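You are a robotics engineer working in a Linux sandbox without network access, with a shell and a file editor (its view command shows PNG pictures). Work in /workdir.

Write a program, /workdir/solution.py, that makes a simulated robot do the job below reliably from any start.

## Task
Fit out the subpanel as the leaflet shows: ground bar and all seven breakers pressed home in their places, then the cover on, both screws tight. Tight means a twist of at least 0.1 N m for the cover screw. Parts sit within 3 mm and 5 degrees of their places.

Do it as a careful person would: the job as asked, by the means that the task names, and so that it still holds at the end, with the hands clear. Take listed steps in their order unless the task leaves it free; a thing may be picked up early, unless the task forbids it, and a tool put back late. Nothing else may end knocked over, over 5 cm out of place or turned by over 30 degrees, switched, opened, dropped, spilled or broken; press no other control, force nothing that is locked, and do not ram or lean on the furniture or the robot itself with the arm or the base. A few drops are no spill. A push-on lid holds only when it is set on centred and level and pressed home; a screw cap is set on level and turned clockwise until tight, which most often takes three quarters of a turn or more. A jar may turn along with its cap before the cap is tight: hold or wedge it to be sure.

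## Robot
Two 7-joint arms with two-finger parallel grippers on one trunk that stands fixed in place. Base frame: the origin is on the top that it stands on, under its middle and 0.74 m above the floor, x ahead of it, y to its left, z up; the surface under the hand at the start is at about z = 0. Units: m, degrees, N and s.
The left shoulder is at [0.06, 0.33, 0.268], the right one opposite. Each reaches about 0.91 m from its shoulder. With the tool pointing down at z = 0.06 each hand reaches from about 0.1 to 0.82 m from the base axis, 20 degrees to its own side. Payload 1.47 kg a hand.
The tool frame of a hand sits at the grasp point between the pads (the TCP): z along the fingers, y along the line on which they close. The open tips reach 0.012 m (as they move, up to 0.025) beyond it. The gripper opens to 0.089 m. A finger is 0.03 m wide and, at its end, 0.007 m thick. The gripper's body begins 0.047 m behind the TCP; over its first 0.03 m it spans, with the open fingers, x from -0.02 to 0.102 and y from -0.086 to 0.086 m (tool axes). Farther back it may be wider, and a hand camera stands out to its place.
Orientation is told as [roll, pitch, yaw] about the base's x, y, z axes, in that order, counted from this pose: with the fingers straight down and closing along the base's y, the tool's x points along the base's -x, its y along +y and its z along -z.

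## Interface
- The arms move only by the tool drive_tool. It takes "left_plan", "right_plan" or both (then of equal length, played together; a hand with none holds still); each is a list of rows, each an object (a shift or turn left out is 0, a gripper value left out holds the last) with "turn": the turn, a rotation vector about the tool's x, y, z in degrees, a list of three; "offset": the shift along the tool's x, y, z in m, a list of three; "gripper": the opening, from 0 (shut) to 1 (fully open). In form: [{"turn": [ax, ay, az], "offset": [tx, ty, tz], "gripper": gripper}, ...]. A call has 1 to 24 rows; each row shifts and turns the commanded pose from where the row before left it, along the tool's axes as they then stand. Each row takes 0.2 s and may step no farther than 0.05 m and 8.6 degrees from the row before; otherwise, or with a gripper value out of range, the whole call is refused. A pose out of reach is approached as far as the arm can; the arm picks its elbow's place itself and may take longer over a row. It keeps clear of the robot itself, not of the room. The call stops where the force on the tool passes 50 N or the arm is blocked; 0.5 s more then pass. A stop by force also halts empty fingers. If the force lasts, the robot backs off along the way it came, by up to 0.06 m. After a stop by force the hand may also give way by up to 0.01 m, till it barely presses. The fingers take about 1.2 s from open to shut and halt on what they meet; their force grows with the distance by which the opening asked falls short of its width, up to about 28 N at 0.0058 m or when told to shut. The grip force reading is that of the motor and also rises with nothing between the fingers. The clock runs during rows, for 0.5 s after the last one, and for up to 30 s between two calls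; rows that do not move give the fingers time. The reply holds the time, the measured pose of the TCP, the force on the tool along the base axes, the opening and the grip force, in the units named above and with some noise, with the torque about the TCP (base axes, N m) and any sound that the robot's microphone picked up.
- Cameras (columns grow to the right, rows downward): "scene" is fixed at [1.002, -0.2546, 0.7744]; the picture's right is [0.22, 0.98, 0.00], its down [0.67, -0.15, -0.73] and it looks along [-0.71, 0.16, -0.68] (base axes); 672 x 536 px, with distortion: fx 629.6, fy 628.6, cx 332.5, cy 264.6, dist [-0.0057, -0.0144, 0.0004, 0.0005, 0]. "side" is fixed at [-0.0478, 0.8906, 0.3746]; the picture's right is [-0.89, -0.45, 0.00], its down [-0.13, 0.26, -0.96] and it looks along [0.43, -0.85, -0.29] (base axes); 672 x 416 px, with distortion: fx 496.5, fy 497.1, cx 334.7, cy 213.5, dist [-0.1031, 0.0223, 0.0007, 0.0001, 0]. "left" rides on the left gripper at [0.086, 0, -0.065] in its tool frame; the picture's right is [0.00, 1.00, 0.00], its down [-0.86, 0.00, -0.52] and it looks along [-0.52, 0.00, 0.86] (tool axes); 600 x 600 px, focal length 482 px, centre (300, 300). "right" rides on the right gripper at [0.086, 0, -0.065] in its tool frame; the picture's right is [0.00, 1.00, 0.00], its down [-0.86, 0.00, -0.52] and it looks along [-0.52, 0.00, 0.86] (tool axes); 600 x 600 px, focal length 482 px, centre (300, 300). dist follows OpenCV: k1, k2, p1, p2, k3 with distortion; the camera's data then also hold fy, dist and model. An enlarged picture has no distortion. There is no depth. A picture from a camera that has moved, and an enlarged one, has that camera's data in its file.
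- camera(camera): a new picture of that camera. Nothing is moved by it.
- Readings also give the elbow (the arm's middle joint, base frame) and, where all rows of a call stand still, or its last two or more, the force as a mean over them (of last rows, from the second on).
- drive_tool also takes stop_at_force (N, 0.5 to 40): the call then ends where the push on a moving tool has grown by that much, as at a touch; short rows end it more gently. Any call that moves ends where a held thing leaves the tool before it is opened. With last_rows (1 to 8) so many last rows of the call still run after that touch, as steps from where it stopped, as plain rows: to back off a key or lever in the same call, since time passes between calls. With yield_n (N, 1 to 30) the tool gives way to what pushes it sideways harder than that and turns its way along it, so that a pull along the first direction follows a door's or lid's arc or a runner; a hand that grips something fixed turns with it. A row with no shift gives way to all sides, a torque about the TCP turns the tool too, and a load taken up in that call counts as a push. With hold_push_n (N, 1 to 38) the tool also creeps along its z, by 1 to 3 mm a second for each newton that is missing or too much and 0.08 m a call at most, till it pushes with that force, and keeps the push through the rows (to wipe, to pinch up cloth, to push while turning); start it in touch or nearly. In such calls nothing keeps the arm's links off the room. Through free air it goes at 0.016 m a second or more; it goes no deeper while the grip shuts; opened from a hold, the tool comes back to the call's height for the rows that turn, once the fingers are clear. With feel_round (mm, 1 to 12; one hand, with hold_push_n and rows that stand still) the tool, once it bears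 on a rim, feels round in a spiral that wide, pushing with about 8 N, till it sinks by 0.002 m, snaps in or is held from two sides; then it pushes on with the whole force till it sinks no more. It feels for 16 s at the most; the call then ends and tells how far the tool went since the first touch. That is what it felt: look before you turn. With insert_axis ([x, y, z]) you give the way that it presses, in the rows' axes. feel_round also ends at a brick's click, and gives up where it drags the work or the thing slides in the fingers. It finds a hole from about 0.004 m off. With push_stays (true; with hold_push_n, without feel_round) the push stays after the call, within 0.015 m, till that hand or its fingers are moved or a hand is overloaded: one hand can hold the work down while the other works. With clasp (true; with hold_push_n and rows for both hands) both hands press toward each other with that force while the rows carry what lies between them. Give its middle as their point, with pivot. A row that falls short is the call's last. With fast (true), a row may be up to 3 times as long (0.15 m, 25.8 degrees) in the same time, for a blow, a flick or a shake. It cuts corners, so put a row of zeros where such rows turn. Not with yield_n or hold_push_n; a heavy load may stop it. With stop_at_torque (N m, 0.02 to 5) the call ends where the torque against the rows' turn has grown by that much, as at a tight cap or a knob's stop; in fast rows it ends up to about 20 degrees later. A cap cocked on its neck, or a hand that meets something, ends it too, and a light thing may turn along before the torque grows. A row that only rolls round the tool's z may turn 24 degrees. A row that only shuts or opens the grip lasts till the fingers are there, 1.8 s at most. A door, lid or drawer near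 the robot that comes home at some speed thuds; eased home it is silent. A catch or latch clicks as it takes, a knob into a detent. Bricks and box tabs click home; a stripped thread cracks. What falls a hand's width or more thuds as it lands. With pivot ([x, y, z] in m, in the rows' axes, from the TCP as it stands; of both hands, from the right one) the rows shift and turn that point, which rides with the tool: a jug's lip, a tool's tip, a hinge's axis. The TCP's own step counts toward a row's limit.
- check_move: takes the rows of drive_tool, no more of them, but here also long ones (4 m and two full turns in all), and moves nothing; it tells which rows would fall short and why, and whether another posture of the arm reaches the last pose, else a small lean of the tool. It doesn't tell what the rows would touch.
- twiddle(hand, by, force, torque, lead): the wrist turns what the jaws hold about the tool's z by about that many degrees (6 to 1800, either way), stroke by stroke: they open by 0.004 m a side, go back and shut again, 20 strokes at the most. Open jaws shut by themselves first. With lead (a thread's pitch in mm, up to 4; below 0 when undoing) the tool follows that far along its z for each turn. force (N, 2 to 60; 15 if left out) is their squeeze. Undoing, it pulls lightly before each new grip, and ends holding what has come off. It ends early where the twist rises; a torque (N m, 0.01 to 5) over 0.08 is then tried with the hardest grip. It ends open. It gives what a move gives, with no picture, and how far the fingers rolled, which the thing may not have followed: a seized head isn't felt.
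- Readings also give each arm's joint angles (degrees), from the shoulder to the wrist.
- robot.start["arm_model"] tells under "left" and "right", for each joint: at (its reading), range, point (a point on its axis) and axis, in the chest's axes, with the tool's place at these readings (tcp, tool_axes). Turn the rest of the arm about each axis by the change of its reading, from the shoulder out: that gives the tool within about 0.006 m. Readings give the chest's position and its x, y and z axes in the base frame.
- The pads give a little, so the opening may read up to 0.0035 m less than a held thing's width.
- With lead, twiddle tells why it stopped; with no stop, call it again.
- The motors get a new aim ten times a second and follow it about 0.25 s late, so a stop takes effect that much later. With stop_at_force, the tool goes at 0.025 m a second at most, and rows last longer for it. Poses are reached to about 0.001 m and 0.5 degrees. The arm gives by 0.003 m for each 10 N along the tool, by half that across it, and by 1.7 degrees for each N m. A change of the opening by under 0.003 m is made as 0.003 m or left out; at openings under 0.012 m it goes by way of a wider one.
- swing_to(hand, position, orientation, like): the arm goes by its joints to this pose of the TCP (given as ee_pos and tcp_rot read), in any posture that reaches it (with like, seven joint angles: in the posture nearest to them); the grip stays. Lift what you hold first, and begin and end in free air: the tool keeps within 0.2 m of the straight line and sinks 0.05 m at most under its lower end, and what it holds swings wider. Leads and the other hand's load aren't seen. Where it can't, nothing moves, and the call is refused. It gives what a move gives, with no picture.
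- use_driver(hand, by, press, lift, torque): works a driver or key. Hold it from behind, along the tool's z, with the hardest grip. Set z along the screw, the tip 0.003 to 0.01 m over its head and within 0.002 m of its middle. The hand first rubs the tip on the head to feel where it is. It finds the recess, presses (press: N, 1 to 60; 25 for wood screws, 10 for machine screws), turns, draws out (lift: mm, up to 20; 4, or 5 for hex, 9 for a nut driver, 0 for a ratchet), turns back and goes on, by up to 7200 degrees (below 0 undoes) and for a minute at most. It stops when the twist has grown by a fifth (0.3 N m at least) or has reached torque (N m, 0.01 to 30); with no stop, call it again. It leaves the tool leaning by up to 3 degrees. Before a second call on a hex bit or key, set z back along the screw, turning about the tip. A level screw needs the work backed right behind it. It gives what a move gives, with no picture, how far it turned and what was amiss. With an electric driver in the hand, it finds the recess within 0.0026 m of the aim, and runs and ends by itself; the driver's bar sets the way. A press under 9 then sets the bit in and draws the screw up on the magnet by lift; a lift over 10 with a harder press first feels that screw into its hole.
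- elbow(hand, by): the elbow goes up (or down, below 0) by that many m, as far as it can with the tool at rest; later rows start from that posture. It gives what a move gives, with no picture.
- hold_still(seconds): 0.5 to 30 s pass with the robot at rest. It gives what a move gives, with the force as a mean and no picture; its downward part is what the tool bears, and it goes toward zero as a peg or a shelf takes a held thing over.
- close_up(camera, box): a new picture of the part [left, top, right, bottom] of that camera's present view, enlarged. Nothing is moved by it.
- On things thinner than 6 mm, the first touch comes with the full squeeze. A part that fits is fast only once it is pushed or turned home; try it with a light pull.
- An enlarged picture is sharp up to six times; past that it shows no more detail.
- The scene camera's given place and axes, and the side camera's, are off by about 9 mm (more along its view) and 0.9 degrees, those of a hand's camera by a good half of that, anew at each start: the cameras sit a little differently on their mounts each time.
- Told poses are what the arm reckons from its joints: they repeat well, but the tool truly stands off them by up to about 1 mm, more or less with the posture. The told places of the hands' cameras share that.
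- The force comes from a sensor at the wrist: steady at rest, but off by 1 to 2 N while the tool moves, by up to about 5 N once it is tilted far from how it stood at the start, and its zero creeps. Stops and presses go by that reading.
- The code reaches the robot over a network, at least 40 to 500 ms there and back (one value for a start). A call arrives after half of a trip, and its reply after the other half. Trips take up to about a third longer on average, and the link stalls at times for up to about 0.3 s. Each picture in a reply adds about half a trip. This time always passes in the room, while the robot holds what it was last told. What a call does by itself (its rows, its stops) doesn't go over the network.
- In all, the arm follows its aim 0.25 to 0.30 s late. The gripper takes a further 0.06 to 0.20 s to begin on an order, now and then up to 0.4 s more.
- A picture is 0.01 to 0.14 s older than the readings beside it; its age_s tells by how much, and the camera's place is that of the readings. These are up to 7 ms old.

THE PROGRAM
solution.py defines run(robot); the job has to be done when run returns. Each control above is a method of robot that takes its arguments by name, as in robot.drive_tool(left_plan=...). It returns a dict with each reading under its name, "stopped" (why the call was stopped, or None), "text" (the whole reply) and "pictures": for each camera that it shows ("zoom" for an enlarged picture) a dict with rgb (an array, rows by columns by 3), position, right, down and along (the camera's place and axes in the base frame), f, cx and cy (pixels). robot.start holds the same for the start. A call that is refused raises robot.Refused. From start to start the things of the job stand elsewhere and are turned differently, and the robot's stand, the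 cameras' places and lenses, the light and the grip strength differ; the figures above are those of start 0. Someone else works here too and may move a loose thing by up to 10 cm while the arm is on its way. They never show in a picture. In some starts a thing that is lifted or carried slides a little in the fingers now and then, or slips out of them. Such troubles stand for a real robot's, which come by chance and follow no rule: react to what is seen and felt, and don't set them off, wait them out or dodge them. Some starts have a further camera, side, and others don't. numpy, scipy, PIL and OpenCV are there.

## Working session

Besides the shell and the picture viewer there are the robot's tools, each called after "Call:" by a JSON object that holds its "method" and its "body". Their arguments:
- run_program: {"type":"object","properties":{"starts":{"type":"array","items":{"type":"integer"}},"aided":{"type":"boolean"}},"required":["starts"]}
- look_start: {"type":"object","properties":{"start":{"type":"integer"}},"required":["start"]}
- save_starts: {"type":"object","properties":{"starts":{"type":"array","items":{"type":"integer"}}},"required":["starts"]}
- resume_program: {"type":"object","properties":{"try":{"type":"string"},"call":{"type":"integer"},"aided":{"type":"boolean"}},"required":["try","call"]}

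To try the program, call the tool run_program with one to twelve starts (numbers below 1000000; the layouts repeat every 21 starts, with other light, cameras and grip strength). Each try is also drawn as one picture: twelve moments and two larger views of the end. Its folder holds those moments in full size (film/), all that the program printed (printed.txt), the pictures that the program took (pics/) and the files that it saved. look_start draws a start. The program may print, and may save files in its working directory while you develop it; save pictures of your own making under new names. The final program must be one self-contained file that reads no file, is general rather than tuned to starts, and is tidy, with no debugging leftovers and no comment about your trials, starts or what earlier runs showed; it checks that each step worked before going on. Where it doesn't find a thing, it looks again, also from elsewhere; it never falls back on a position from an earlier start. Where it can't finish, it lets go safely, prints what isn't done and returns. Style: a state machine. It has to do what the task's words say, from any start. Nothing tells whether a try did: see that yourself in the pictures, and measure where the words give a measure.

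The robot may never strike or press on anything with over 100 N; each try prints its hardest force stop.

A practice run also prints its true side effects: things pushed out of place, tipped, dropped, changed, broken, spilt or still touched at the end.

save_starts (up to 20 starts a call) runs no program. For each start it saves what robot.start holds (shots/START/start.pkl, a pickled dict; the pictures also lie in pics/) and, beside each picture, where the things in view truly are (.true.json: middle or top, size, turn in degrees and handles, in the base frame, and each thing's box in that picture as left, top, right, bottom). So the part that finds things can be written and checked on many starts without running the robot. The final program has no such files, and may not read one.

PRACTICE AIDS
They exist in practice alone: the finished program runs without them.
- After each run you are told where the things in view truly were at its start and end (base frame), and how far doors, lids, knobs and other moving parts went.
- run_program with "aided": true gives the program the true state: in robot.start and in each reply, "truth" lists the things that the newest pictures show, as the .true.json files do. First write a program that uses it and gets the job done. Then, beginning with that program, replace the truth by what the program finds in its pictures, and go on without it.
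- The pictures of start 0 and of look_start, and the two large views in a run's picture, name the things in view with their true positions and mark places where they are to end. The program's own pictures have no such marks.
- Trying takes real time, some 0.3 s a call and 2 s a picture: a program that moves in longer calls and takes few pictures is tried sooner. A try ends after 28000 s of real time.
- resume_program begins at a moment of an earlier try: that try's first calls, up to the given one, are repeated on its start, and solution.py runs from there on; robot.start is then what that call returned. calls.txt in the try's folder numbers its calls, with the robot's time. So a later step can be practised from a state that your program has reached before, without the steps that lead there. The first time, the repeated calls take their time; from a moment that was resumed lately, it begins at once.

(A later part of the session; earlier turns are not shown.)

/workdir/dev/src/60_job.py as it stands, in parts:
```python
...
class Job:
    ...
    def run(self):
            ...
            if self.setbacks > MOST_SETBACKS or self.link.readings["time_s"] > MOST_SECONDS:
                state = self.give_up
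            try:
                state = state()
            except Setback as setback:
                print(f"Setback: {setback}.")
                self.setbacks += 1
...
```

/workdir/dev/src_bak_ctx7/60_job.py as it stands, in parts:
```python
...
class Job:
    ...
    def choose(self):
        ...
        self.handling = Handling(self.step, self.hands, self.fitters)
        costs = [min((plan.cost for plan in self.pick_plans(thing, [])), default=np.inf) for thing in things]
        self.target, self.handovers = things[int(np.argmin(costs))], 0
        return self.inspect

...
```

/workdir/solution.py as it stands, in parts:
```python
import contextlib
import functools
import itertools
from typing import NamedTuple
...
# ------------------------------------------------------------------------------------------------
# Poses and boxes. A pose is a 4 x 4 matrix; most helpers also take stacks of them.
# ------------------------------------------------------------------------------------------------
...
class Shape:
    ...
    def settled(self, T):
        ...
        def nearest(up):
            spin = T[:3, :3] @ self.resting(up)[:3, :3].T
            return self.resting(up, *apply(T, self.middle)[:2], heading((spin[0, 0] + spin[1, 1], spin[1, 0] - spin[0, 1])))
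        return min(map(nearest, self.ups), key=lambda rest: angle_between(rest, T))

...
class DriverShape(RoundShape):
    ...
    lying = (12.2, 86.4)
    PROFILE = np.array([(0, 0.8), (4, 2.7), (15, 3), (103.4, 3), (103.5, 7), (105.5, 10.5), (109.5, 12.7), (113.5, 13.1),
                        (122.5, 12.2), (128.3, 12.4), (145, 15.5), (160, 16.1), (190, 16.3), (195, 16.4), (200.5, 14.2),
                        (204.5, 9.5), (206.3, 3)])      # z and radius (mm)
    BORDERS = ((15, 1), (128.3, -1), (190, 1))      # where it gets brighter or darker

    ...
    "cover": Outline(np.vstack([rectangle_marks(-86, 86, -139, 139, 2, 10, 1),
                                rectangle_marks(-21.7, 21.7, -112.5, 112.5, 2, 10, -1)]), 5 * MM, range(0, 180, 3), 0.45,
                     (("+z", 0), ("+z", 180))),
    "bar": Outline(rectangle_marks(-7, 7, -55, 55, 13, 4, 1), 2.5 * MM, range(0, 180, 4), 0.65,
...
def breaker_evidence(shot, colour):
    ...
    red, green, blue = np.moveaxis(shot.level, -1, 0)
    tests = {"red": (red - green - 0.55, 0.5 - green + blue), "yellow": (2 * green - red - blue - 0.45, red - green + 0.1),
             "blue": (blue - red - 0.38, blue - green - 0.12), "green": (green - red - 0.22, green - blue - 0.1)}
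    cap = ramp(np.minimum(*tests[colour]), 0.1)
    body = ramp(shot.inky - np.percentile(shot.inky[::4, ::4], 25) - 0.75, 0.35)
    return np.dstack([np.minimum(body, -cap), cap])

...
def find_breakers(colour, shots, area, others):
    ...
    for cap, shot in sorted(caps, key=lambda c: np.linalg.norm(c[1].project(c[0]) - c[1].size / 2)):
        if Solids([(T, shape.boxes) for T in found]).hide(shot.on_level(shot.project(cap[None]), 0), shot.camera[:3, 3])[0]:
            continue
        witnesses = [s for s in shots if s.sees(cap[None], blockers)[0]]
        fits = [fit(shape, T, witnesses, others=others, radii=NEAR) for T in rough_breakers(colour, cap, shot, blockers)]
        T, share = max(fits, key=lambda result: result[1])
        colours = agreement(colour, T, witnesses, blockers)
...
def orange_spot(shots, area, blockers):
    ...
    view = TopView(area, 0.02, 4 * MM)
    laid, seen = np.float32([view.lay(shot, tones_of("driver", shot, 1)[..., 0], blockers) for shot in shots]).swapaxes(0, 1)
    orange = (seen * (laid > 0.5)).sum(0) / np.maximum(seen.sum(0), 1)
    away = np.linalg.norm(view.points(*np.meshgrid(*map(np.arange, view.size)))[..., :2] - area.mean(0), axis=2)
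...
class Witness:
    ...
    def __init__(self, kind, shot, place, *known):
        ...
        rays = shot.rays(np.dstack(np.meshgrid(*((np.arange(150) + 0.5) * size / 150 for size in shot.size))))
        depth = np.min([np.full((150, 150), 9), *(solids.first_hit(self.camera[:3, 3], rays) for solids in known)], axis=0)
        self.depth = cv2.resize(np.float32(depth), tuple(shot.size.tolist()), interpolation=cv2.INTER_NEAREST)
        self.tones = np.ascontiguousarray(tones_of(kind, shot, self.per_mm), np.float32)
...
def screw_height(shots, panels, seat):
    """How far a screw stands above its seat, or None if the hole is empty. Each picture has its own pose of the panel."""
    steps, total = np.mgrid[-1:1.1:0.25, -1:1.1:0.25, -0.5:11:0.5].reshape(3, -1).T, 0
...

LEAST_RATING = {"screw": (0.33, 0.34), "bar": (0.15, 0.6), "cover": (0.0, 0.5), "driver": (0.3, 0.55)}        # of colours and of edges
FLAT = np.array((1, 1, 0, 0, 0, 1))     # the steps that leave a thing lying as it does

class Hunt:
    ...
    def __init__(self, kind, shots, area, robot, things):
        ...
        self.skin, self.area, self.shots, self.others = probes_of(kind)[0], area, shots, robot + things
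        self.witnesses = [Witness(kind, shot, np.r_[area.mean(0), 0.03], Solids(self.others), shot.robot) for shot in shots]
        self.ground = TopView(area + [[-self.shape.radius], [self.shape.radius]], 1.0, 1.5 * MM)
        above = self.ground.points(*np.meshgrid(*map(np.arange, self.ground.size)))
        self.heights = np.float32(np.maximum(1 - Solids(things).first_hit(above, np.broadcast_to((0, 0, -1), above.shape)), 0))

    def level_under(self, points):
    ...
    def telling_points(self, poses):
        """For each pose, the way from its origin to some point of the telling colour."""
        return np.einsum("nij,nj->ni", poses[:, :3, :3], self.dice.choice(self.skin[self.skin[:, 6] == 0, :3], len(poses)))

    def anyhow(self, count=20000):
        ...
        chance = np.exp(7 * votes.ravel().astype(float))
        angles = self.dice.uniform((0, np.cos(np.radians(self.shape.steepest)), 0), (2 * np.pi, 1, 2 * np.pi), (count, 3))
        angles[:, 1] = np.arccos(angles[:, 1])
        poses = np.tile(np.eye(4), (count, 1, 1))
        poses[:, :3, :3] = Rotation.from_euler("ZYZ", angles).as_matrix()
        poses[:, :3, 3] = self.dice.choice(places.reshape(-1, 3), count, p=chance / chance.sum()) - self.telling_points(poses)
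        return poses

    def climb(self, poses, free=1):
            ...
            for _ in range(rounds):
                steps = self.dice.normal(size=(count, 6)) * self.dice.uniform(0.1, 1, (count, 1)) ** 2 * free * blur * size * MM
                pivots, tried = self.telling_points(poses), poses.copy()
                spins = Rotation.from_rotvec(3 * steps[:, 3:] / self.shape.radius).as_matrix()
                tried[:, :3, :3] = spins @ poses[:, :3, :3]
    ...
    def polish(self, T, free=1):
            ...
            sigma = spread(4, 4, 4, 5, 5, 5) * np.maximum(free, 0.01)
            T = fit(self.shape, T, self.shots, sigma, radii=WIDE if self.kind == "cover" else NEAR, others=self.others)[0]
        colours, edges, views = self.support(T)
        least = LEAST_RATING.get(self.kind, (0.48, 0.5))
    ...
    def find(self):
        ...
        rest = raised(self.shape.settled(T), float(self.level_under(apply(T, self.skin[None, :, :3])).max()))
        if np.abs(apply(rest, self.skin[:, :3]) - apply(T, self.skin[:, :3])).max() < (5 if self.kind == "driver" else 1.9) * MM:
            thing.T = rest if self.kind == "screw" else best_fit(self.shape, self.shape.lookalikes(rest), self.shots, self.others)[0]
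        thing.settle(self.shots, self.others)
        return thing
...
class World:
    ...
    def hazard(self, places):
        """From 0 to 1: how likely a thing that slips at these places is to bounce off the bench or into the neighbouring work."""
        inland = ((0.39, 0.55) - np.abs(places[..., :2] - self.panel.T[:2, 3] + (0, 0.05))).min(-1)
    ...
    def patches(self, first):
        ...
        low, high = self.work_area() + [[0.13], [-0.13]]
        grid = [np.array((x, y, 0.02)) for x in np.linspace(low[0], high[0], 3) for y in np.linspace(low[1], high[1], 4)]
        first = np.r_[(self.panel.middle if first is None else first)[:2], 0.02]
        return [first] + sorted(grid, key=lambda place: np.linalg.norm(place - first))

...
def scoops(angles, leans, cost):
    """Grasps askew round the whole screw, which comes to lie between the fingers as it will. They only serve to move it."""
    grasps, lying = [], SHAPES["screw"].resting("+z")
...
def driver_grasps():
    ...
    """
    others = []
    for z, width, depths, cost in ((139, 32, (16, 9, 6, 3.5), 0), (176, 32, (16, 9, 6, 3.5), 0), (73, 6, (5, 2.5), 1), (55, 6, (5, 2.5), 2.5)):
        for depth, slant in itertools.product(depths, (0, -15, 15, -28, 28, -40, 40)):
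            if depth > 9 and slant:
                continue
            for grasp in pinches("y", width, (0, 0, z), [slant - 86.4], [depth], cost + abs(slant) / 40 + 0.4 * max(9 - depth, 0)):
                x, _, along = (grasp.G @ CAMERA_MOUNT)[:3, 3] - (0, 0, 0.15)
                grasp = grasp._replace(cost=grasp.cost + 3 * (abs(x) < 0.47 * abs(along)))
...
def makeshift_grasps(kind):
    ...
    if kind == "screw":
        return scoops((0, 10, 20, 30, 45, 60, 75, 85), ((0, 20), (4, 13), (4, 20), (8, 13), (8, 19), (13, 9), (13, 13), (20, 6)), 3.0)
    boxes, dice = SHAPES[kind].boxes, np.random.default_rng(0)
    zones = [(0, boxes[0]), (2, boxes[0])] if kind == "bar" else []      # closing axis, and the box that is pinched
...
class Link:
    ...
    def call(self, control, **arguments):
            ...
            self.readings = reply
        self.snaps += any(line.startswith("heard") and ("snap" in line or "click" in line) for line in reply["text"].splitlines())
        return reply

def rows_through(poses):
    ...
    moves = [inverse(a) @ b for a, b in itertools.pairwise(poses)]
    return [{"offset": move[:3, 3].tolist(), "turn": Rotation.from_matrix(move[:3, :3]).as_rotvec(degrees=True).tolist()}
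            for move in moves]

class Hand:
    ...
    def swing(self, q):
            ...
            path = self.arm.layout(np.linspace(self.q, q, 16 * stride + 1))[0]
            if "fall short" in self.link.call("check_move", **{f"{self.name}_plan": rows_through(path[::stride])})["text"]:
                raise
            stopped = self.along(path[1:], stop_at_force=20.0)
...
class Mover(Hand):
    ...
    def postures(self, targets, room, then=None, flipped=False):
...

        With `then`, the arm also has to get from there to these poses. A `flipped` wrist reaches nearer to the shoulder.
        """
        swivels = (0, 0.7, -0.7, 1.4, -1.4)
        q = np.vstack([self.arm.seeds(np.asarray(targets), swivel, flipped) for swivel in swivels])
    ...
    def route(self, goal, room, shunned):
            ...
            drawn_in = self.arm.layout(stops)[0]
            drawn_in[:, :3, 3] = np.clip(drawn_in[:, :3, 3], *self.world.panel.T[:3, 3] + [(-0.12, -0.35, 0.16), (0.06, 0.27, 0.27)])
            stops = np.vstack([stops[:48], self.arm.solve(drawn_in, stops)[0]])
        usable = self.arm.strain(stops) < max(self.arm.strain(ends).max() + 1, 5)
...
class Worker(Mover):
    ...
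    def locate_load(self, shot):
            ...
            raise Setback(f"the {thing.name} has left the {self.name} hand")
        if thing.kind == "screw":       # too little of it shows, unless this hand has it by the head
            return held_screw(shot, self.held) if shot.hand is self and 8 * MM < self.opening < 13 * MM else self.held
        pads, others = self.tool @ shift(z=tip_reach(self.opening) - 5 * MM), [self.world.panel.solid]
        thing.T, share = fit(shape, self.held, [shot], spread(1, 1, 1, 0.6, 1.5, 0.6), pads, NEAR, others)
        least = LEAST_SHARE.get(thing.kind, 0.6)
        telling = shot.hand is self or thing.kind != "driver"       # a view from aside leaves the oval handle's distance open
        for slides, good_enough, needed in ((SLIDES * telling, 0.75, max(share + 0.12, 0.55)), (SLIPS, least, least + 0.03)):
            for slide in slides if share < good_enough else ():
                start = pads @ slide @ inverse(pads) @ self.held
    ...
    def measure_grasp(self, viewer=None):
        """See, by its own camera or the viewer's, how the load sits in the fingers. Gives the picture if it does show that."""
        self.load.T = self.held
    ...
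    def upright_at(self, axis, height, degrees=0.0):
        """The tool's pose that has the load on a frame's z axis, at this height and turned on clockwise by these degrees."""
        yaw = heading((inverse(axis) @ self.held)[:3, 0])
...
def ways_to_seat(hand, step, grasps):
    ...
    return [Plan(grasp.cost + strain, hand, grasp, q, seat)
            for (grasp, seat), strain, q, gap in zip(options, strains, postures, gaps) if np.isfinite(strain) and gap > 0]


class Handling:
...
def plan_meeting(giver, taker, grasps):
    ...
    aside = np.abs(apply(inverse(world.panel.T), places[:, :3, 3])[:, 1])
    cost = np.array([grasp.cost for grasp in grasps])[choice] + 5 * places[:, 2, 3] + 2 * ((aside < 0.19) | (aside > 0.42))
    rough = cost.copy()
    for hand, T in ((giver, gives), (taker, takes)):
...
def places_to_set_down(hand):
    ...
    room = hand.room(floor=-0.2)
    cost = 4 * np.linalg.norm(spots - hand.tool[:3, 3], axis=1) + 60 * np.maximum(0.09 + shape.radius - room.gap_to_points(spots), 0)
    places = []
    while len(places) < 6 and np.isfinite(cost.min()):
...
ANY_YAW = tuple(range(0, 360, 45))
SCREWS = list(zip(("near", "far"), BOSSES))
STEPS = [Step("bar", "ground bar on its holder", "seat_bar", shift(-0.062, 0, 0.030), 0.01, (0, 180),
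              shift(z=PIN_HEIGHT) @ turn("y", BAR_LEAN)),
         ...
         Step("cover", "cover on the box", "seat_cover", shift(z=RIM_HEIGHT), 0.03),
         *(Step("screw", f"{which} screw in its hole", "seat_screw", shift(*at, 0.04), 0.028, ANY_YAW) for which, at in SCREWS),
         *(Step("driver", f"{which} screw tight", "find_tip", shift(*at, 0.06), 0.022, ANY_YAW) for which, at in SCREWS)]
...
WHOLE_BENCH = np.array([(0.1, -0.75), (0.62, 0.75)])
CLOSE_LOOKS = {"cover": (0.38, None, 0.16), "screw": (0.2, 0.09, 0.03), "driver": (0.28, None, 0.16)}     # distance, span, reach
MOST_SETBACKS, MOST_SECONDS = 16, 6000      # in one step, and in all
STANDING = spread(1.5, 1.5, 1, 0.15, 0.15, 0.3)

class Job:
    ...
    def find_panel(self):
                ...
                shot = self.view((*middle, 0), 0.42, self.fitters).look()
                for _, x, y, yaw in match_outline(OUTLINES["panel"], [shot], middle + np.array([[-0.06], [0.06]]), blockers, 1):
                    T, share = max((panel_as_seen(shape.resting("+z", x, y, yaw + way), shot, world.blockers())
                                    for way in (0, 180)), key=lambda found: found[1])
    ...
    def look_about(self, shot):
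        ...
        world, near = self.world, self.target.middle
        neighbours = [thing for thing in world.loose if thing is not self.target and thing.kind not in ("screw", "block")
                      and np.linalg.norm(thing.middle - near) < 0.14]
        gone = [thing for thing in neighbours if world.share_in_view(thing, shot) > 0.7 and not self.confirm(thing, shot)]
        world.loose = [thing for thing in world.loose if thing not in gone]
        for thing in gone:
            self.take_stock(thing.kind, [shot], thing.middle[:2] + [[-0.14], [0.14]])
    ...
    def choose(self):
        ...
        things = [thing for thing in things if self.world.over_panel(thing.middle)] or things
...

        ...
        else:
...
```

```bash
cd /workdir/dev; cp -r src src_bak_pre_tidy; cat > e25.py <<'E'
from ed import *
sub('''import contextlib
import functools
''','''"""Fits out the subpanel as its leaflet shows: ground bar, seven breakers, cover and two tight screws.

The hand cameras are first set against the panel. Then each part is found by its edges and colours,
picked up, passed between the hands until it is held the right way, felt into its seat and checked.
The screws are stood in their holes and tightened with the screwdriver, which is then put back.

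The state machine is the class Job at the end of this file; everything before it serves it.
Lengths are in metres and angles in degrees, unless a name or a comment says otherwise.
"""

import contextlib
import functools
''')
sub("# Poses and boxes. A pose is a 4 x 4 matrix; most helpers also take stacks of them.","# Poses and boxes. A pose is a 4 x 4 matrix, and a box a pair of corners [low, high].")
sub('''            return self.resting(up, *apply(T, self.middle)[:2], heading((spin[0, 0] + spin[1, 1], spin[1, 0] - spin[0, 1])))
''','''            yaw = heading((spin[0, 0] + spin[1, 1], spin[1, 0] - spin[0, 1]))
            return self.resting(up, *apply(T, self.middle)[:2], yaw)
''')
block("    PROFILE = np.array(","    BORDERS =",'''    PROFILE = np.array([(0, 0.8), (4, 2.7), (15, 3), (103.4, 3), (103.5, 7), (105.5, 10.5), (109.5, 12.7),
                        (113.5, 13.1), (122.5, 12.2), (128.3, 12.4), (145, 15.5), (160, 16.1), (190, 16.3),
                        (195, 16.4), (200.5, 14.2), (204.5, 9.5), (206.3, 3)])      # z and radius (mm)
''')
sub('''112.5, 2, 10, -1)]), 5 * MM, range(0, 180, 3), 0.45,
                     (("+z", 0), ("+z", 180))),''','''112.5, 2, 10, -1)]),
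                     5 * MM, range(0, 180, 3), 0.45, (("+z", 0), ("+z", 180))),''')
block('''    tests = {"red":''',"    cap = ramp(",'''    tests = {"red": (red - green - 0.55, 0.5 - green + blue),
             "yellow": (2 * green - red - blue - 0.45, red - green + 0.1),
             "blue": (blue - red - 0.38, blue - green - 0.12),
             "green": (green - red - 0.22, green - blue - 0.1)}
''')
sub('''        if Solids([(T, shape.boxes) for T in found]).hide(shot.on_level(shot.project(cap[None]), 0), shot.camera[:3, 3])[0]:
''','''        behind = shot.on_level(shot.project(cap[None]), 0)
        if Solids([(T, shape.boxes) for T in found]).hide(behind, shot.camera[:3, 3])[0]:
''')
sub('''        fits = [fit(shape, T, witnesses, others=others, radii=NEAR) for T in rough_breakers(colour, cap, shot, blockers)]
''','''        rough = rough_breakers(colour, cap, shot, blockers)
        fits = [fit(shape, T, witnesses, others=others, radii=NEAR) for T in rough]
''')
sub('''    laid, seen = np.float32([view.lay(shot, tones_of("driver", shot, 1)[..., 0], blockers) for shot in shots]).swapaxes(0, 1)
''','''    layers = [view.lay(shot, tones_of("driver", shot, 1)[..., 0], blockers) for shot in shots]
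    laid, seen = np.float32(layers).swapaxes(0, 1)
''')
sub('''        depth = np.min([np.full((150, 150), 9), *(solids.first_hit(self.camera[:3, 3], rays) for solids in known)], axis=0)
''','''        hits = [solids.first_hit(self.camera[:3, 3], rays) for solids in known]
        depth = np.min([np.full((150, 150), 9), *hits], axis=0)
''')
sub("or None if the hole is empty. Each picture has its own pose of the panel.","or None if the hole is empty. `panels`: as each picture shows it.")
sub('''LEAST_RATING = {"screw": (0.33, 0.34), "bar": (0.15, 0.6), "cover": (0.0, 0.5), "driver": (0.3, 0.55)}        # of colours and of edges
''','''# How well colours and edges have to bear out a find.
LEAST_RATING = {"screw": (0.33, 0.34), "bar": (0.15, 0.6), "cover": (0.0, 0.5), "driver": (0.3, 0.55)}
''')
sub('''        self.witnesses = [Witness(kind, shot, np.r_[area.mean(0), 0.03], Solids(self.others), shot.robot) for shot in shots]
''','''        middle = np.r_[area.mean(0), 0.03]
        self.witnesses = [Witness(kind, shot, middle, Solids(self.others), shot.robot) for shot in shots]
''')
sub('''        self.heights = np.float32(np.maximum(1 - Solids(things).first_hit(above, np.broadcast_to((0, 0, -1), above.shape)), 0))
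''','''        drops = Solids(things).first_hit(above, np.broadcast_to((0, 0, -1), above.shape))
        self.heights = np.float32(np.maximum(1 - drops, 0))
''')
sub('''        return np.einsum("nij,nj->ni", poses[:, :3, :3], self.dice.choice(self.skin[self.skin[:, 6] == 0, :3], len(poses)))
''','''        points = self.dice.choice(self.skin[self.skin[:, 6] == 0, :3], len(poses))
        return np.einsum("nij,nj->ni", poses[:, :3, :3], points)
''')
sub('''        angles = self.dice.uniform((0, np.cos(np.radians(self.shape.steepest)), 0), (2 * np.pi, 1, 2 * np.pi), (count, 3))
''','''        steepest = np.cos(np.radians(self.shape.steepest))
        angles = self.dice.uniform((0, steepest, 0), (2 * np.pi, 1, 2 * np.pi), (count, 3))
''')
sub('''        poses[:, :3, 3] = self.dice.choice(places.reshape(-1, 3), count, p=chance / chance.sum()) - self.telling_points(poses)
''','''        poses[:, :3, 3] = self.dice.choice(places.reshape(-1, 3), count, p=chance / chance.sum())
        poses[:, :3, 3] -= self.telling_points(poses)
''')
sub('''                steps = self.dice.normal(size=(count, 6)) * self.dice.uniform(0.1, 1, (count, 1)) ** 2 * free * blur * size * MM
''','''                steps = self.dice.normal(size=(count, 6)) * self.dice.uniform(0.1, 1, (count, 1)) ** 2
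                steps *= free * blur * size * MM
''')
sub('''            T = fit(self.shape, T, self.shots, sigma, radii=WIDE if self.kind == "cover" else NEAR, others=self.others)[0]
''','''            radii = WIDE if self.kind == "cover" else NEAR
            T = fit(self.shape, T, self.shots, sigma, radii=radii, others=self.others)[0]
''')
block("        if np.abs(apply(rest, self.skin[:, :3])","        thing.settle(self.shots",'''        off = np.abs(apply(rest, self.skin[:, :3]) - apply(T, self.skin[:, :3])).max()
        if off < (5 if self.kind == "driver" else 1.9) * MM:
            lies = self.shape.lookalikes(rest)
            thing.T = rest if self.kind == "screw" else best_fit(self.shape, lies, self.shots, self.others)[0]
''')
sub("From 0 to 1: how likely a thing that slips at these places is to bounce off the bench or into the neighbouring work.","From 0 to 1: how likely a thing that falls from these places is to bounce out of the work area.")
sub('''        grid = [np.array((x, y, 0.02)) for x in np.linspace(low[0], high[0], 3) for y in np.linspace(low[1], high[1], 4)]
''','''        grid = [np.array((x, y, 0.02))
                for x in np.linspace(low[0], high[0], 3) for y in np.linspace(low[1], high[1], 4)]
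''')
sub("Grasps askew round the whole screw, which comes to lie between the fingers as it will. They only serve to move it.","Grasps askew round the whole screw. It comes to lie between the fingers as it will, so they only move it.")
sub('''    others = []
    for z, width, depths, cost in ((139, 32, (16, 9, 6, 3.5), 0), (176, 32, (16, 9, 6, 3.5), 0), (73, 6, (5, 2.5), 1), (55, 6, (5, 2.5), 2.5)):
''','''    others, handle, shaft = [], (32, (16, 9, 6, 3.5)), (6, (5, 2.5))        # width, and depths of the hold
    for z, (width, depths), cost in ((139, handle, 0), (176, handle, 0), (73, shaft, 1), (55, shaft, 2.5)):
''')
sub('''            for grasp in pinches("y", width, (0, 0, z), [slant - 86.4], [depth], cost + abs(slant) / 40 + 0.4 * max(9 - depth, 0)):
''','''            unsure = abs(slant) / 40 + 0.4 * max(9 - depth, 0)
            for grasp in pinches("y", width, (0, 0, z), [slant - DriverShape.lying[1]], [depth], cost + unsure):
''')
sub('''        return scoops((0, 10, 20, 30, 45, 60, 75, 85), ((0, 20), (4, 13), (4, 20), (8, 13), (8, 19), (13, 9), (13, 13), (20, 6)), 3.0)
''','''        leans = ((0, 20), (4, 13), (4, 20), (8, 13), (8, 19), (13, 9), (13, 13), (20, 6))
        return scoops((0, 10, 20, 30, 45, 60, 75, 85), leans, 3.0)
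''')
sub('''        self.snaps += any(line.startswith("heard") and ("snap" in line or "click" in line) for line in reply["text"].splitlines())
''','''        sounds = [line for line in reply["text"].splitlines() if line.startswith("heard")]
        self.snaps += any("snap" in sound or "click" in sound for sound in sounds)
''')
sub('''    return [{"offset": move[:3, 3].tolist(), "turn": Rotation.from_matrix(move[:3, :3]).as_rotvec(degrees=True).tolist()}
            for move in moves]''','''    return [{"offset": move[:3, 3].tolist(),
             "turn": Rotation.from_matrix(move[:3, :3]).as_rotvec(degrees=True).tolist()} for move in moves]''')
sub('''            if "fall short" in self.link.call("check_move", **{f"{self.name}_plan": rows_through(path[::stride])})["text"]:
''','''            plan = {f"{self.name}_plan": rows_through(path[::stride])}
            if "fall short" in self.link.call("check_move", **plan)["text"]:
''')
sub('''to these poses. A `flipped` wrist reaches nearer to the shoulder.
''','''to these poses.
        A `flipped` wrist reaches nearer to the shoulder.
''')
sub('''            drawn_in[:, :3, 3] = np.clip(drawn_in[:, :3, 3], *self.world.panel.T[:3, 3] + [(-0.12, -0.35, 0.16), (0.06, 0.27, 0.27)])
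''','''            low, high = self.world.panel.T[:3, 3] + [(-0.12, -0.35, 0.16), (0.06, 0.27, 0.27)]
            drawn_in[:, :3, 3] = np.clip(drawn_in[:, :3, 3], low, high)
''')
block("        telling = shot.hand is self","            for slide in slides if share",'''        vague = shot.hand is not self and thing.kind == "driver"    # from aside, its oval handle's distance is open
        searches = ((() if vague else SLIDES, 0.75, max(share + 0.12, 0.55)), (SLIPS, least, least + 0.03))
        for slides, good_enough, needed in searches:
''')
sub("See, by its own camera or the viewer's, how the load sits in the fingers. Gives the picture if it does show that.","See how the load sits in the fingers. Gives the picture, its own or the viewer's, if that shows it.")
sub("The tool's pose that has the load on a frame's z axis, at this height and turned on clockwise by these degrees.","The tool's pose that has the load on a frame's z axis, at this height and turned clockwise by so much.")
sub('''            for (grasp, seat), strain, q, gap in zip(options, strains, postures, gaps) if np.isfinite(strain) and gap > 0]
''','''            for (grasp, seat), strain, q, gap in zip(options, strains, postures, gaps)
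            if np.isfinite(strain) and gap > 0]
''')
sub('''    cost = np.array([grasp.cost for grasp in grasps])[choice] + 5 * places[:, 2, 3] + 2 * ((aside < 0.19) | (aside > 0.42))
''','''    cost = 5 * places[:, 2, 3] + 2 * ((aside < 0.19) | (aside > 0.42))
    cost += np.array([grasp.cost for grasp in grasps])[choice]
''')
sub('''    cost = 4 * np.linalg.norm(spots - hand.tool[:3, 3], axis=1) + 60 * np.maximum(0.09 + shape.radius - room.gap_to_points(spots), 0)
''','''    cramped = np.maximum(0.09 + shape.radius - room.gap_to_points(spots), 0)
    cost = 4 * np.linalg.norm(spots - hand.tool[:3, 3], axis=1) + 60 * cramped
''')
block('''SCREWS = list(zip(''','''STEPS = [Step("bar"''','''SCREWS = [Step("screw", f"{which} screw in its hole", "seat_screw", shift(*at, 0.04), 0.028, ANY_YAW)
          for which, at in zip(("near", "far"), BOSSES)]
''')
block('''         *(Step("screw", f"{which} screw in its hole"''','''
ASIDE =''','''         *SCREWS,
         *(Step("driver", f"{which} screw tight", "find_tip", shift(*at, COVER_HEIGHT), 0.022, ANY_YAW)
           for which, at in zip(("near", "far"), BOSSES))]
''')
sub('''                self.steps.insert(0, next(step for step in STEPS if step.kind == "screw" and distance(step.seat, self.step.seat) < 0.03))
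''','''                self.steps.insert(0, min(SCREWS, key=lambda step: distance(step.seat, self.step.seat)))
''')
sub('''CLOSE_LOOKS = {"cover": (0.38, None, 0.16), "screw": (0.2, 0.09, 0.03), "driver": (0.28, None, 0.16)}     # distance, span, reach
''','''CLOSE_LOOKS = {"cover": (0.38, None, 0.16), "screw": (0.2, 0.09, 0.03),
               "driver": (0.28, None, 0.16)}        # the camera's distance, the picture's span, the reach of the search
''')
sub('''                for _, x, y, yaw in match_outline(OUTLINES["panel"], [shot], middle + np.array([[-0.06], [0.06]]), blockers, 1):
''','''                near_by = middle + np.array([[-0.06], [0.06]])
                for _, x, y, yaw in match_outline(OUTLINES["panel"], [shot], near_by, blockers, 1):
''')
block("        neighbours = [thing for thing in world.loose","        world.loose = [thing for thing in world.loose if thing not in gone]",'''        neighbours = [thing for thing in world.loose if thing is not self.target
                      and thing.kind not in ("screw", "block") and np.linalg.norm(thing.middle - near) < 0.14]
        gone = [thing for thing in neighbours
                if world.share_in_view(thing, shot) > 0.7 and not self.confirm(thing, shot)]
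''')
sub('''        self.target = min(things, key=lambda thing: min((plan.cost for plan in self.pick_plans(thing, [])), default=np.inf))
''','''        costs = [min((plan.cost for plan in self.pick_plans(thing, [])), default=np.inf) for thing in things]
        self.target = things[np.argmin(costs)]
''')
sub('''        for makeshift, flipped, good_enough in ((False, False, 6), (False, True, 9), (True, False, 14), (True, True, 0)):
''','''        for (makeshift, flipped), good_enough in zip(itertools.product((False, True), repeat=2), (6, 9, 14, 0)):
''')
block('''        if thing.kind == "screw":
            hidden = world.share_in_view''','''        else:
            T, share = fit(thing.shape, thing.T, [shot], others=world.blockers(without=thing))''','''        if thing.kind == "screw":
            T = thing.T
            if world.share_in_view(thing, shot) >= 0.6:
                T = world.hunt(thing.kind, [shot], thing.middle, 0.02, without=thing).polish(T, FLAT)
''')
sub('''            holds = Holds(thing.shape, [grasp], self.handling.holds.others)
            self.steps.append(Step("driver", "screwdriver back in its place", "put_back", inverse(world.panel.T) @ T, holds=holds))
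''','''            place, holds = inverse(world.panel.T) @ T, Holds(thing.shape, [grasp], self.handling.holds.others)
            self.steps.append(Step("driver", "screwdriver back in its place", "put_back", place, holds=holds))
''')
sub('''        beside_hole, touching = (inward @ raised(target, height) for height in (self.step.clear, COVER_HEIGHT - self.step.seat[2, 3]))
''','''        beside_hole = inward @ raised(target, self.step.clear)
        touching = inward @ raised(target, COVER_HEIGHT - self.step.seat[2, 3])
''')
sub("Feel it into its hole, and let it go from higher up, so that the fingers are clear when the thread takes it.","Feel it into its hole. It is let go from higher up, so that the fingers are clear when the thread takes it.")
sub("The best plan to point straight down at a place, from this height above it. Its `seat` is the tool's pose there.","The best plan to point straight down at a place from this height. Its `seat` is the tool's pose there.")
sub('''            plans += [Plan(cost + 0.3 * q[6] ** 2, hand, None, q, target) for cost, target, q in zip(costs, targets, postures)]
''','''            plans += [Plan(cost + 0.3 * q[6] ** 2, hand, None, q, target)
                      for cost, target, q in zip(costs, targets, postures)]
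''')
sub('''        top = self.world.panel.T @ self.step.seat @ (shift(0.006, 0, 0.0175) if self.step.kind == "bar" else shift(0.014, 0, 0.060))
''','''        spot = shift(0.006, 0, 0.0175) if self.step.kind == "bar" else shift(0.014, 0, 0.060)
        top = raised(self.world.panel.T @ self.step.seat @ spot, tip_reach(0))
''')
sub("self.reach_down(raised(top, tip_reach(0)), (0, 180)","self.reach_down(top, (0, 180)")
sub('''        off = min((inverse(seat @ turn("z", yaw)) @ thing.T for yaw in step.yaws), key=lambda T: angle_between(T, np.eye(4)))
''','''        offsets = [inverse(seat @ turn("z", yaw)) @ thing.T for yaw in step.yaws]
        off = min(offsets, key=lambda T: angle_between(T, np.eye(4)))
''')
sub('''        return screw_height(shots, [(self.panel_in([shot], screw), self.world.panel.shape.boxes) for shot in shots], step.seat)
''','''        panels = [(self.panel_in([shot], screw), self.world.panel.shape.boxes) for shot in shots]
        return screw_height(shots, panels, step.seat)
''')
sub('''        stopped = hand.spin(self.bore, hand.held[2, 3] - self.bore[2, 3], degrees, step, hold_push_n=10.0, stop_at_torque=TWIST)
''','''        height = hand.held[2, 3] - self.bore[2, 3]
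        stopped = hand.spin(self.bore, height, degrees, step, hold_push_n=10.0, stop_at_torque=TWIST)
''')
E
python e25.py; grep -n '.\{121,\}' src/*.py | cut -c1-200
cat > build.sh <<'E'
#!/bin/bash
# build.sh            -> final file;  build.sh "dict(...)" -> traced dev file
cd /workdir/dev
python - <<'P'
import glob
open('../solution.py','w').write('\n\n\n'.join(open(f).read().strip('\n') for f in sorted(glob.glob('src/*.py')))+'\n')
P
if [ -n "$1" ]; then echo "DEV=$1" >> ../solution.py; cat trace.py $2 >> ../solution.py; fi
python -c "import ast;ast.parse(open('/workdir/solution.py').read())"
E
./build.sh; cat > lint.py <<'E'
import ast,builtins,collections,symtable,re
src=open('/workdir/solution.py').read(); tree=ast.parse(src); top=symtable.symtable(src,'s','exec')
G={s.get_name() for s in top.get_symbols() if s.is_assigned() or s.is_imported() or s.is_namespace()}
def walk(t):
    for s in t.get_symbols():
        if s.is_global() and s.is_referenced() and s.get_name() not in G and not hasattr(builtins,s.get_name()): print('undefined',t.get_name(),s.get_name())
        if t.get_type()=='function' and s.is_local() and not s.is_referenced() and not s.get_name().startswith(('_','.')) and s.get_name()!='self' and not any(s.get_name() in [x.get_name() for x in c.get_symbols()] for c in t.get_children()): print('unused local',t.get_name(),s.get_name())
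    for c in t.get_children(): walk(c)
walk(top)
words=collections.Counter(re.findall(r'\w+',src))
for n in ast.walk(tree):
    if isinstance(n,(ast.FunctionDef,ast.ClassDef)) and words[n.name]<2 and not n.name.startswith('__'): print('unused def',n.name)
    if isinstance(n,ast.Attribute) and isinstance(n.ctx,ast.Store) and words[n.attr]<2: print('unused attr',n.attr)
print([g for g in G if words[g]<2]); print(len(src.splitlines()),'lines; longest',max(map(len,src.splitlines())))
E
python lint.py; grep -n "SCREWS" ../solution.py trace.py
```

```text
src/60_job.py:432:        """Feel it into its hole. It is let go from higher up, so that the fingers are clear when the thread takes it."""
unused local rectangle_marks spacing
unused local rectangle_marks inside
unused local rectangle_marks corner
unused local rectangle_marks inward
unused local box_marks spacing
unused local box_marks corner
unused local marks_from eye
unused local evidence shot
unused local evidence T
unused local evidence others
unused local resting up
unused local lookalikes T
unused local resting up
unused local _balls shoulder
unused local _balls upper
unused local _balls forearm
unused local fit blockers
unused local best_fit radii
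unused local find_breakers shape
unused local orange_spot blockers
unused local __init__ rays
unused local __init__ middle
unused local support T
unused local column radius
unused local column low
unused local column high
unused local all_of kind
unused local blockers without
unused local hunt without
unused local pinches cost
unused local pinches G
unused local breaker_grasps upright
unused local __init__ own
unused local is_final tips
unused local postures flipped
unused local viewpoint away
unused local spin axis
unused local spin height
unused local ways_to_seat step
unused local ways_to_pick handling
unused local places_to_set_down lying
unused local go_and_see target
unused local go_and_see away
unused local go_and_see options
unused local find_panel away
unused local reach_down place
unused local verdict seat
[]
2991 lines; longest 121
../solution.py:2337:SCREWS = [Step("screw", f"{which} screw in its hole", "seat_screw", shift(*at, 0.04), 0.028, ANY_YAW)
../solution.py:2345:         *SCREWS,
../solution.py:2902:                self.steps.insert(0, min(SCREWS, key=lambda step: distance(step.seat, self.step.seat)))
```

```bash
cd /workdir/dev; cat > e26.py <<'E'
from ed import *
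sub("Feel it into its hole. It is let go from higher up, so that the fingers are clear when the thread takes it.","Feel it into its hole. It is let go from higher up, with the fingers clear when the thread takes it.")
sub('''                state = self.give_up
            try:
                state = state()
            except Setback as setback:
''','''                return self.give_up()
            try:
                state = state()
            except (Setback, ValueError) as setback:        # the latter, where a search has had nothing to work on
''')
E
python e26.py; sed -n '/^_SNAP={}/,$p' trace.py | cut -c1-250
```

```text
_SNAP={}
def _state(name):
    f=getattr(Job,name)
    def g(self):
        log(f"{name} call {_N[0]} t {self.hands[0].link.readings['time_s']:.0f} cpu {time.process_time():.0f}")
        _SNAP[_N[0]]=(name,_snapshot(self)); pickle.dump(_SNAP,open('snap.pkl','wb')); pickle.dump((_SHOTS,_FITS,_J.get('truth')),open('trace.pkl','wb'))
        __import__('ctypes').CDLL('libc.so.6').malloc_trim(0)
        if DEV.get('stop') and DEV['stop'](self,name): raise KeyboardInterrupt
        if self.setbacks>DEV.get('setbacks',99) or self.link.readings['time_s']>DEV.get('seconds',3600): raise KeyboardInterrupt
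        return f(self)
    setattr(Job,name,g)
for _n in 'find_panel survey calibrate choose search inspect examine tick_off pick regrip set_down carry seat_breaker seat_bar press_home seat_cover seat_screw check check_screw check_cover shift_cover find_tip wind_back stroke check_twist put_back c
    if hasattr(Job,_n): _state(_n)
def dropper(job,k,count=4):
    rng=np.random.default_rng(k+int(os.getcwd().split('start')[-1])); regrip=job.regrip; drops=[]
    def state():
        if len(STEPS)-len(job.steps)<k: return regrip()
        h=job.holder; th=h.load; W=job.world; cov=W.all_of('cover'); oncover=bool(cov) and len(drops)%3==2
        base=cov[0].T if oncover else W.panel.T
        for _ in range(200):
            place=apply(base,(rng.uniform(-.06,.06),rng.uniform(-.11,.11),0))*(1,1,0)+(0,0,rng.uniform(.15,.26))
            T=turn('z',rng.uniform(0,360))@turn('y',rng.uniform(0,30 if th.kind=='cover' else 80))@turn('z',rng.uniform(0,360))@DOWN
            T=shift(*place-apply(T@inverse(h.grasp.G),th.shape.middle))@T; room=h.room(); q,c=h.postures([T],room)
            if c[0]<3 and h.hand_gap(T[None],room)[0]>.025: break
        else: raise KeyboardInterrupt
        h.travel(q[0]); h.load=h.grasp=None; h.grip(OPEN); h.rest(1.5); first=_N[0]; centre=base[:3,3]*(1,1,0)+(0,0,.02); calls=[]; seen={}
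        def see(target,away,**o):
            v=go_and_see(job.fitters,target,away,**o)
            if v: calls.append(v.look().call)
        see(centre,.4)
        for y in (0,90,180,270): see(centre,.33,slants=(28,20,36),yaws=(y,y+25,y-25))
        name={'red':'red double breaker','cover':'steel cover','screw':'cover screw'}.get(th.kind,th.name)
        far=list(calls); known=[t.middle for t in W.loose]+[d['truth'] for d in drops if d['truth'] is not None]+[apply(W.panel.T@s.seat,SHAPES[s.kind].middle) for s in STEPS[:k]]
        return_truth=[np.array(t['centre']) for t in _J.get('all',[]) if t['name']==name and t['call']>first and min([np.linalg.norm(np.array(t['centre'])-m) for m in known]+[1])>.008]
        truth=min(return_truth,key=lambda p:np.linalg.norm(p-place),default=None)
        if truth is not None:
            for y in (0,120,240): see(truth,.36 if th.kind=='cover' else .22,slants=(22,10,31,0),yaws=(y,y+30,y-30))
        drops.append(dict(kind=th.kind,place=place,truth=truth,far=far,near=calls[len(far):],oncover=oncover,snap=max(_SNAP))); log('>> drop',drops[-1]); pickle.dump(drops,open('drops.pkl','wb'))
        job.steps.pop(0); job.missed=[]; job.setbacks=0
        if len(drops)>=count or not job.steps or th.kind=='cover': raise KeyboardInterrupt
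        return job.choose
    job.regrip=state
def run(robot):
    if DEV.get('resume'):
        d,c=DEV['resume']; robot.start.update({k:v for k,v in pickle.load(open(f'/workdir/runs/{d}/start.pkl','rb')).items() if k not in robot.start or k=='pictures'})
    pickle.dump(dict(robot.start),open('start.pkl','wb'))
    job=Job(robot)
    if DEV.get('resume'):
        SN=pickle.load(open(f'/workdir/runs/{d}/snap.pkl','rb')); name,snap=SN[DEV.get('snap') or max(k for k in SN if k<=c)]; _restore(job,snap); _N[0]=c
        job.find_panel=getattr(job,DEV.get('state',name))
    if DEV.get('resume') and 'todo' not in snap and not snap['steps']:
        import types; job.last_seen=job.world.panel.middle+(-.14,-.05,0)
    if DEV.get('hook'): DEV['hook'](job)
    n=int(os.getcwd().split('start')[-1].split('_')[0])
    if n in DEV.get('drop',{}): dropper(job,DEV['drop'][n])
    try: job.run()
    except KeyboardInterrupt: _print('dev stop')
    except Exception: log(traceback.format_exc()); _print('CRASH')
    finally: pickle.dump((_SHOTS,_FITS,_J.get('truth')),open('trace.pkl','wb'))
```

```bash
cd /workdir/dev; ./build.sh; python lint.py | grep -v "unused local"; python a3.py 044_start108 623 | head -4; timeout 200 python a5.py 0 | cut -c1-150; cat > f2.py <<'E'
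from snap import *
from f1 import cases
for run,st,kind,c in list(cases())[::3]:
    job=job_at(run,st); get,S,F=traced(run); s,fs=get(c); h=job.holder
    if h is None or s.hand.name!=h.name: continue
    s.hand=h; h.link.readings[h.name+'_ee_pos']=s.tool[:3,3]; h.link.readings[h.name+'_tcp_rot']=Rotation.from_matrix((s.tool@DOWN)[:3,:3]).as_euler('xyz',degrees=True); h.held=fs[0][2]
    T=h.locate_load(s); print(run,c,kind,None if T is None else round(angle_between(T,fs[0][2]),1))
E
python f2.py; ./build.sh "dict(setbacks=14)"; rm -rf src_bak_run047; cp -r src src_bak_run047
```

```text
[]
2991 lines; longest 120
[21.5  77.81  4.25] -66.41542604790921
54
right 13.8 w19 play14 lean8 cam84 [22. 85. 28.] [ 39.  28.  55. 131. -32.  45.  34.] 8.0 [11.]
right 14.4 w23 play14 lean8 cam69 [24. 85. 28.] [ 38.  28.  55. 132. -29.  43.  46.] 5.0 [16.]
1040
0 [ 215. -126.] l  2.3 z138 d9.0 sl-4 lean10 v43 g40  [ 77.   8.  -1. 133. -15.  40.  11.] | z138 d9.0 sl-4 lean5 v43 g40  | z139 d6.0 sl-4 lean10 v44
042_start88 1070 driver 5.6
042_start88 1114 driver 5.5
044_start121 784 driver None
046_start138 412 cover 17.6
046_start138 469 cover None
```

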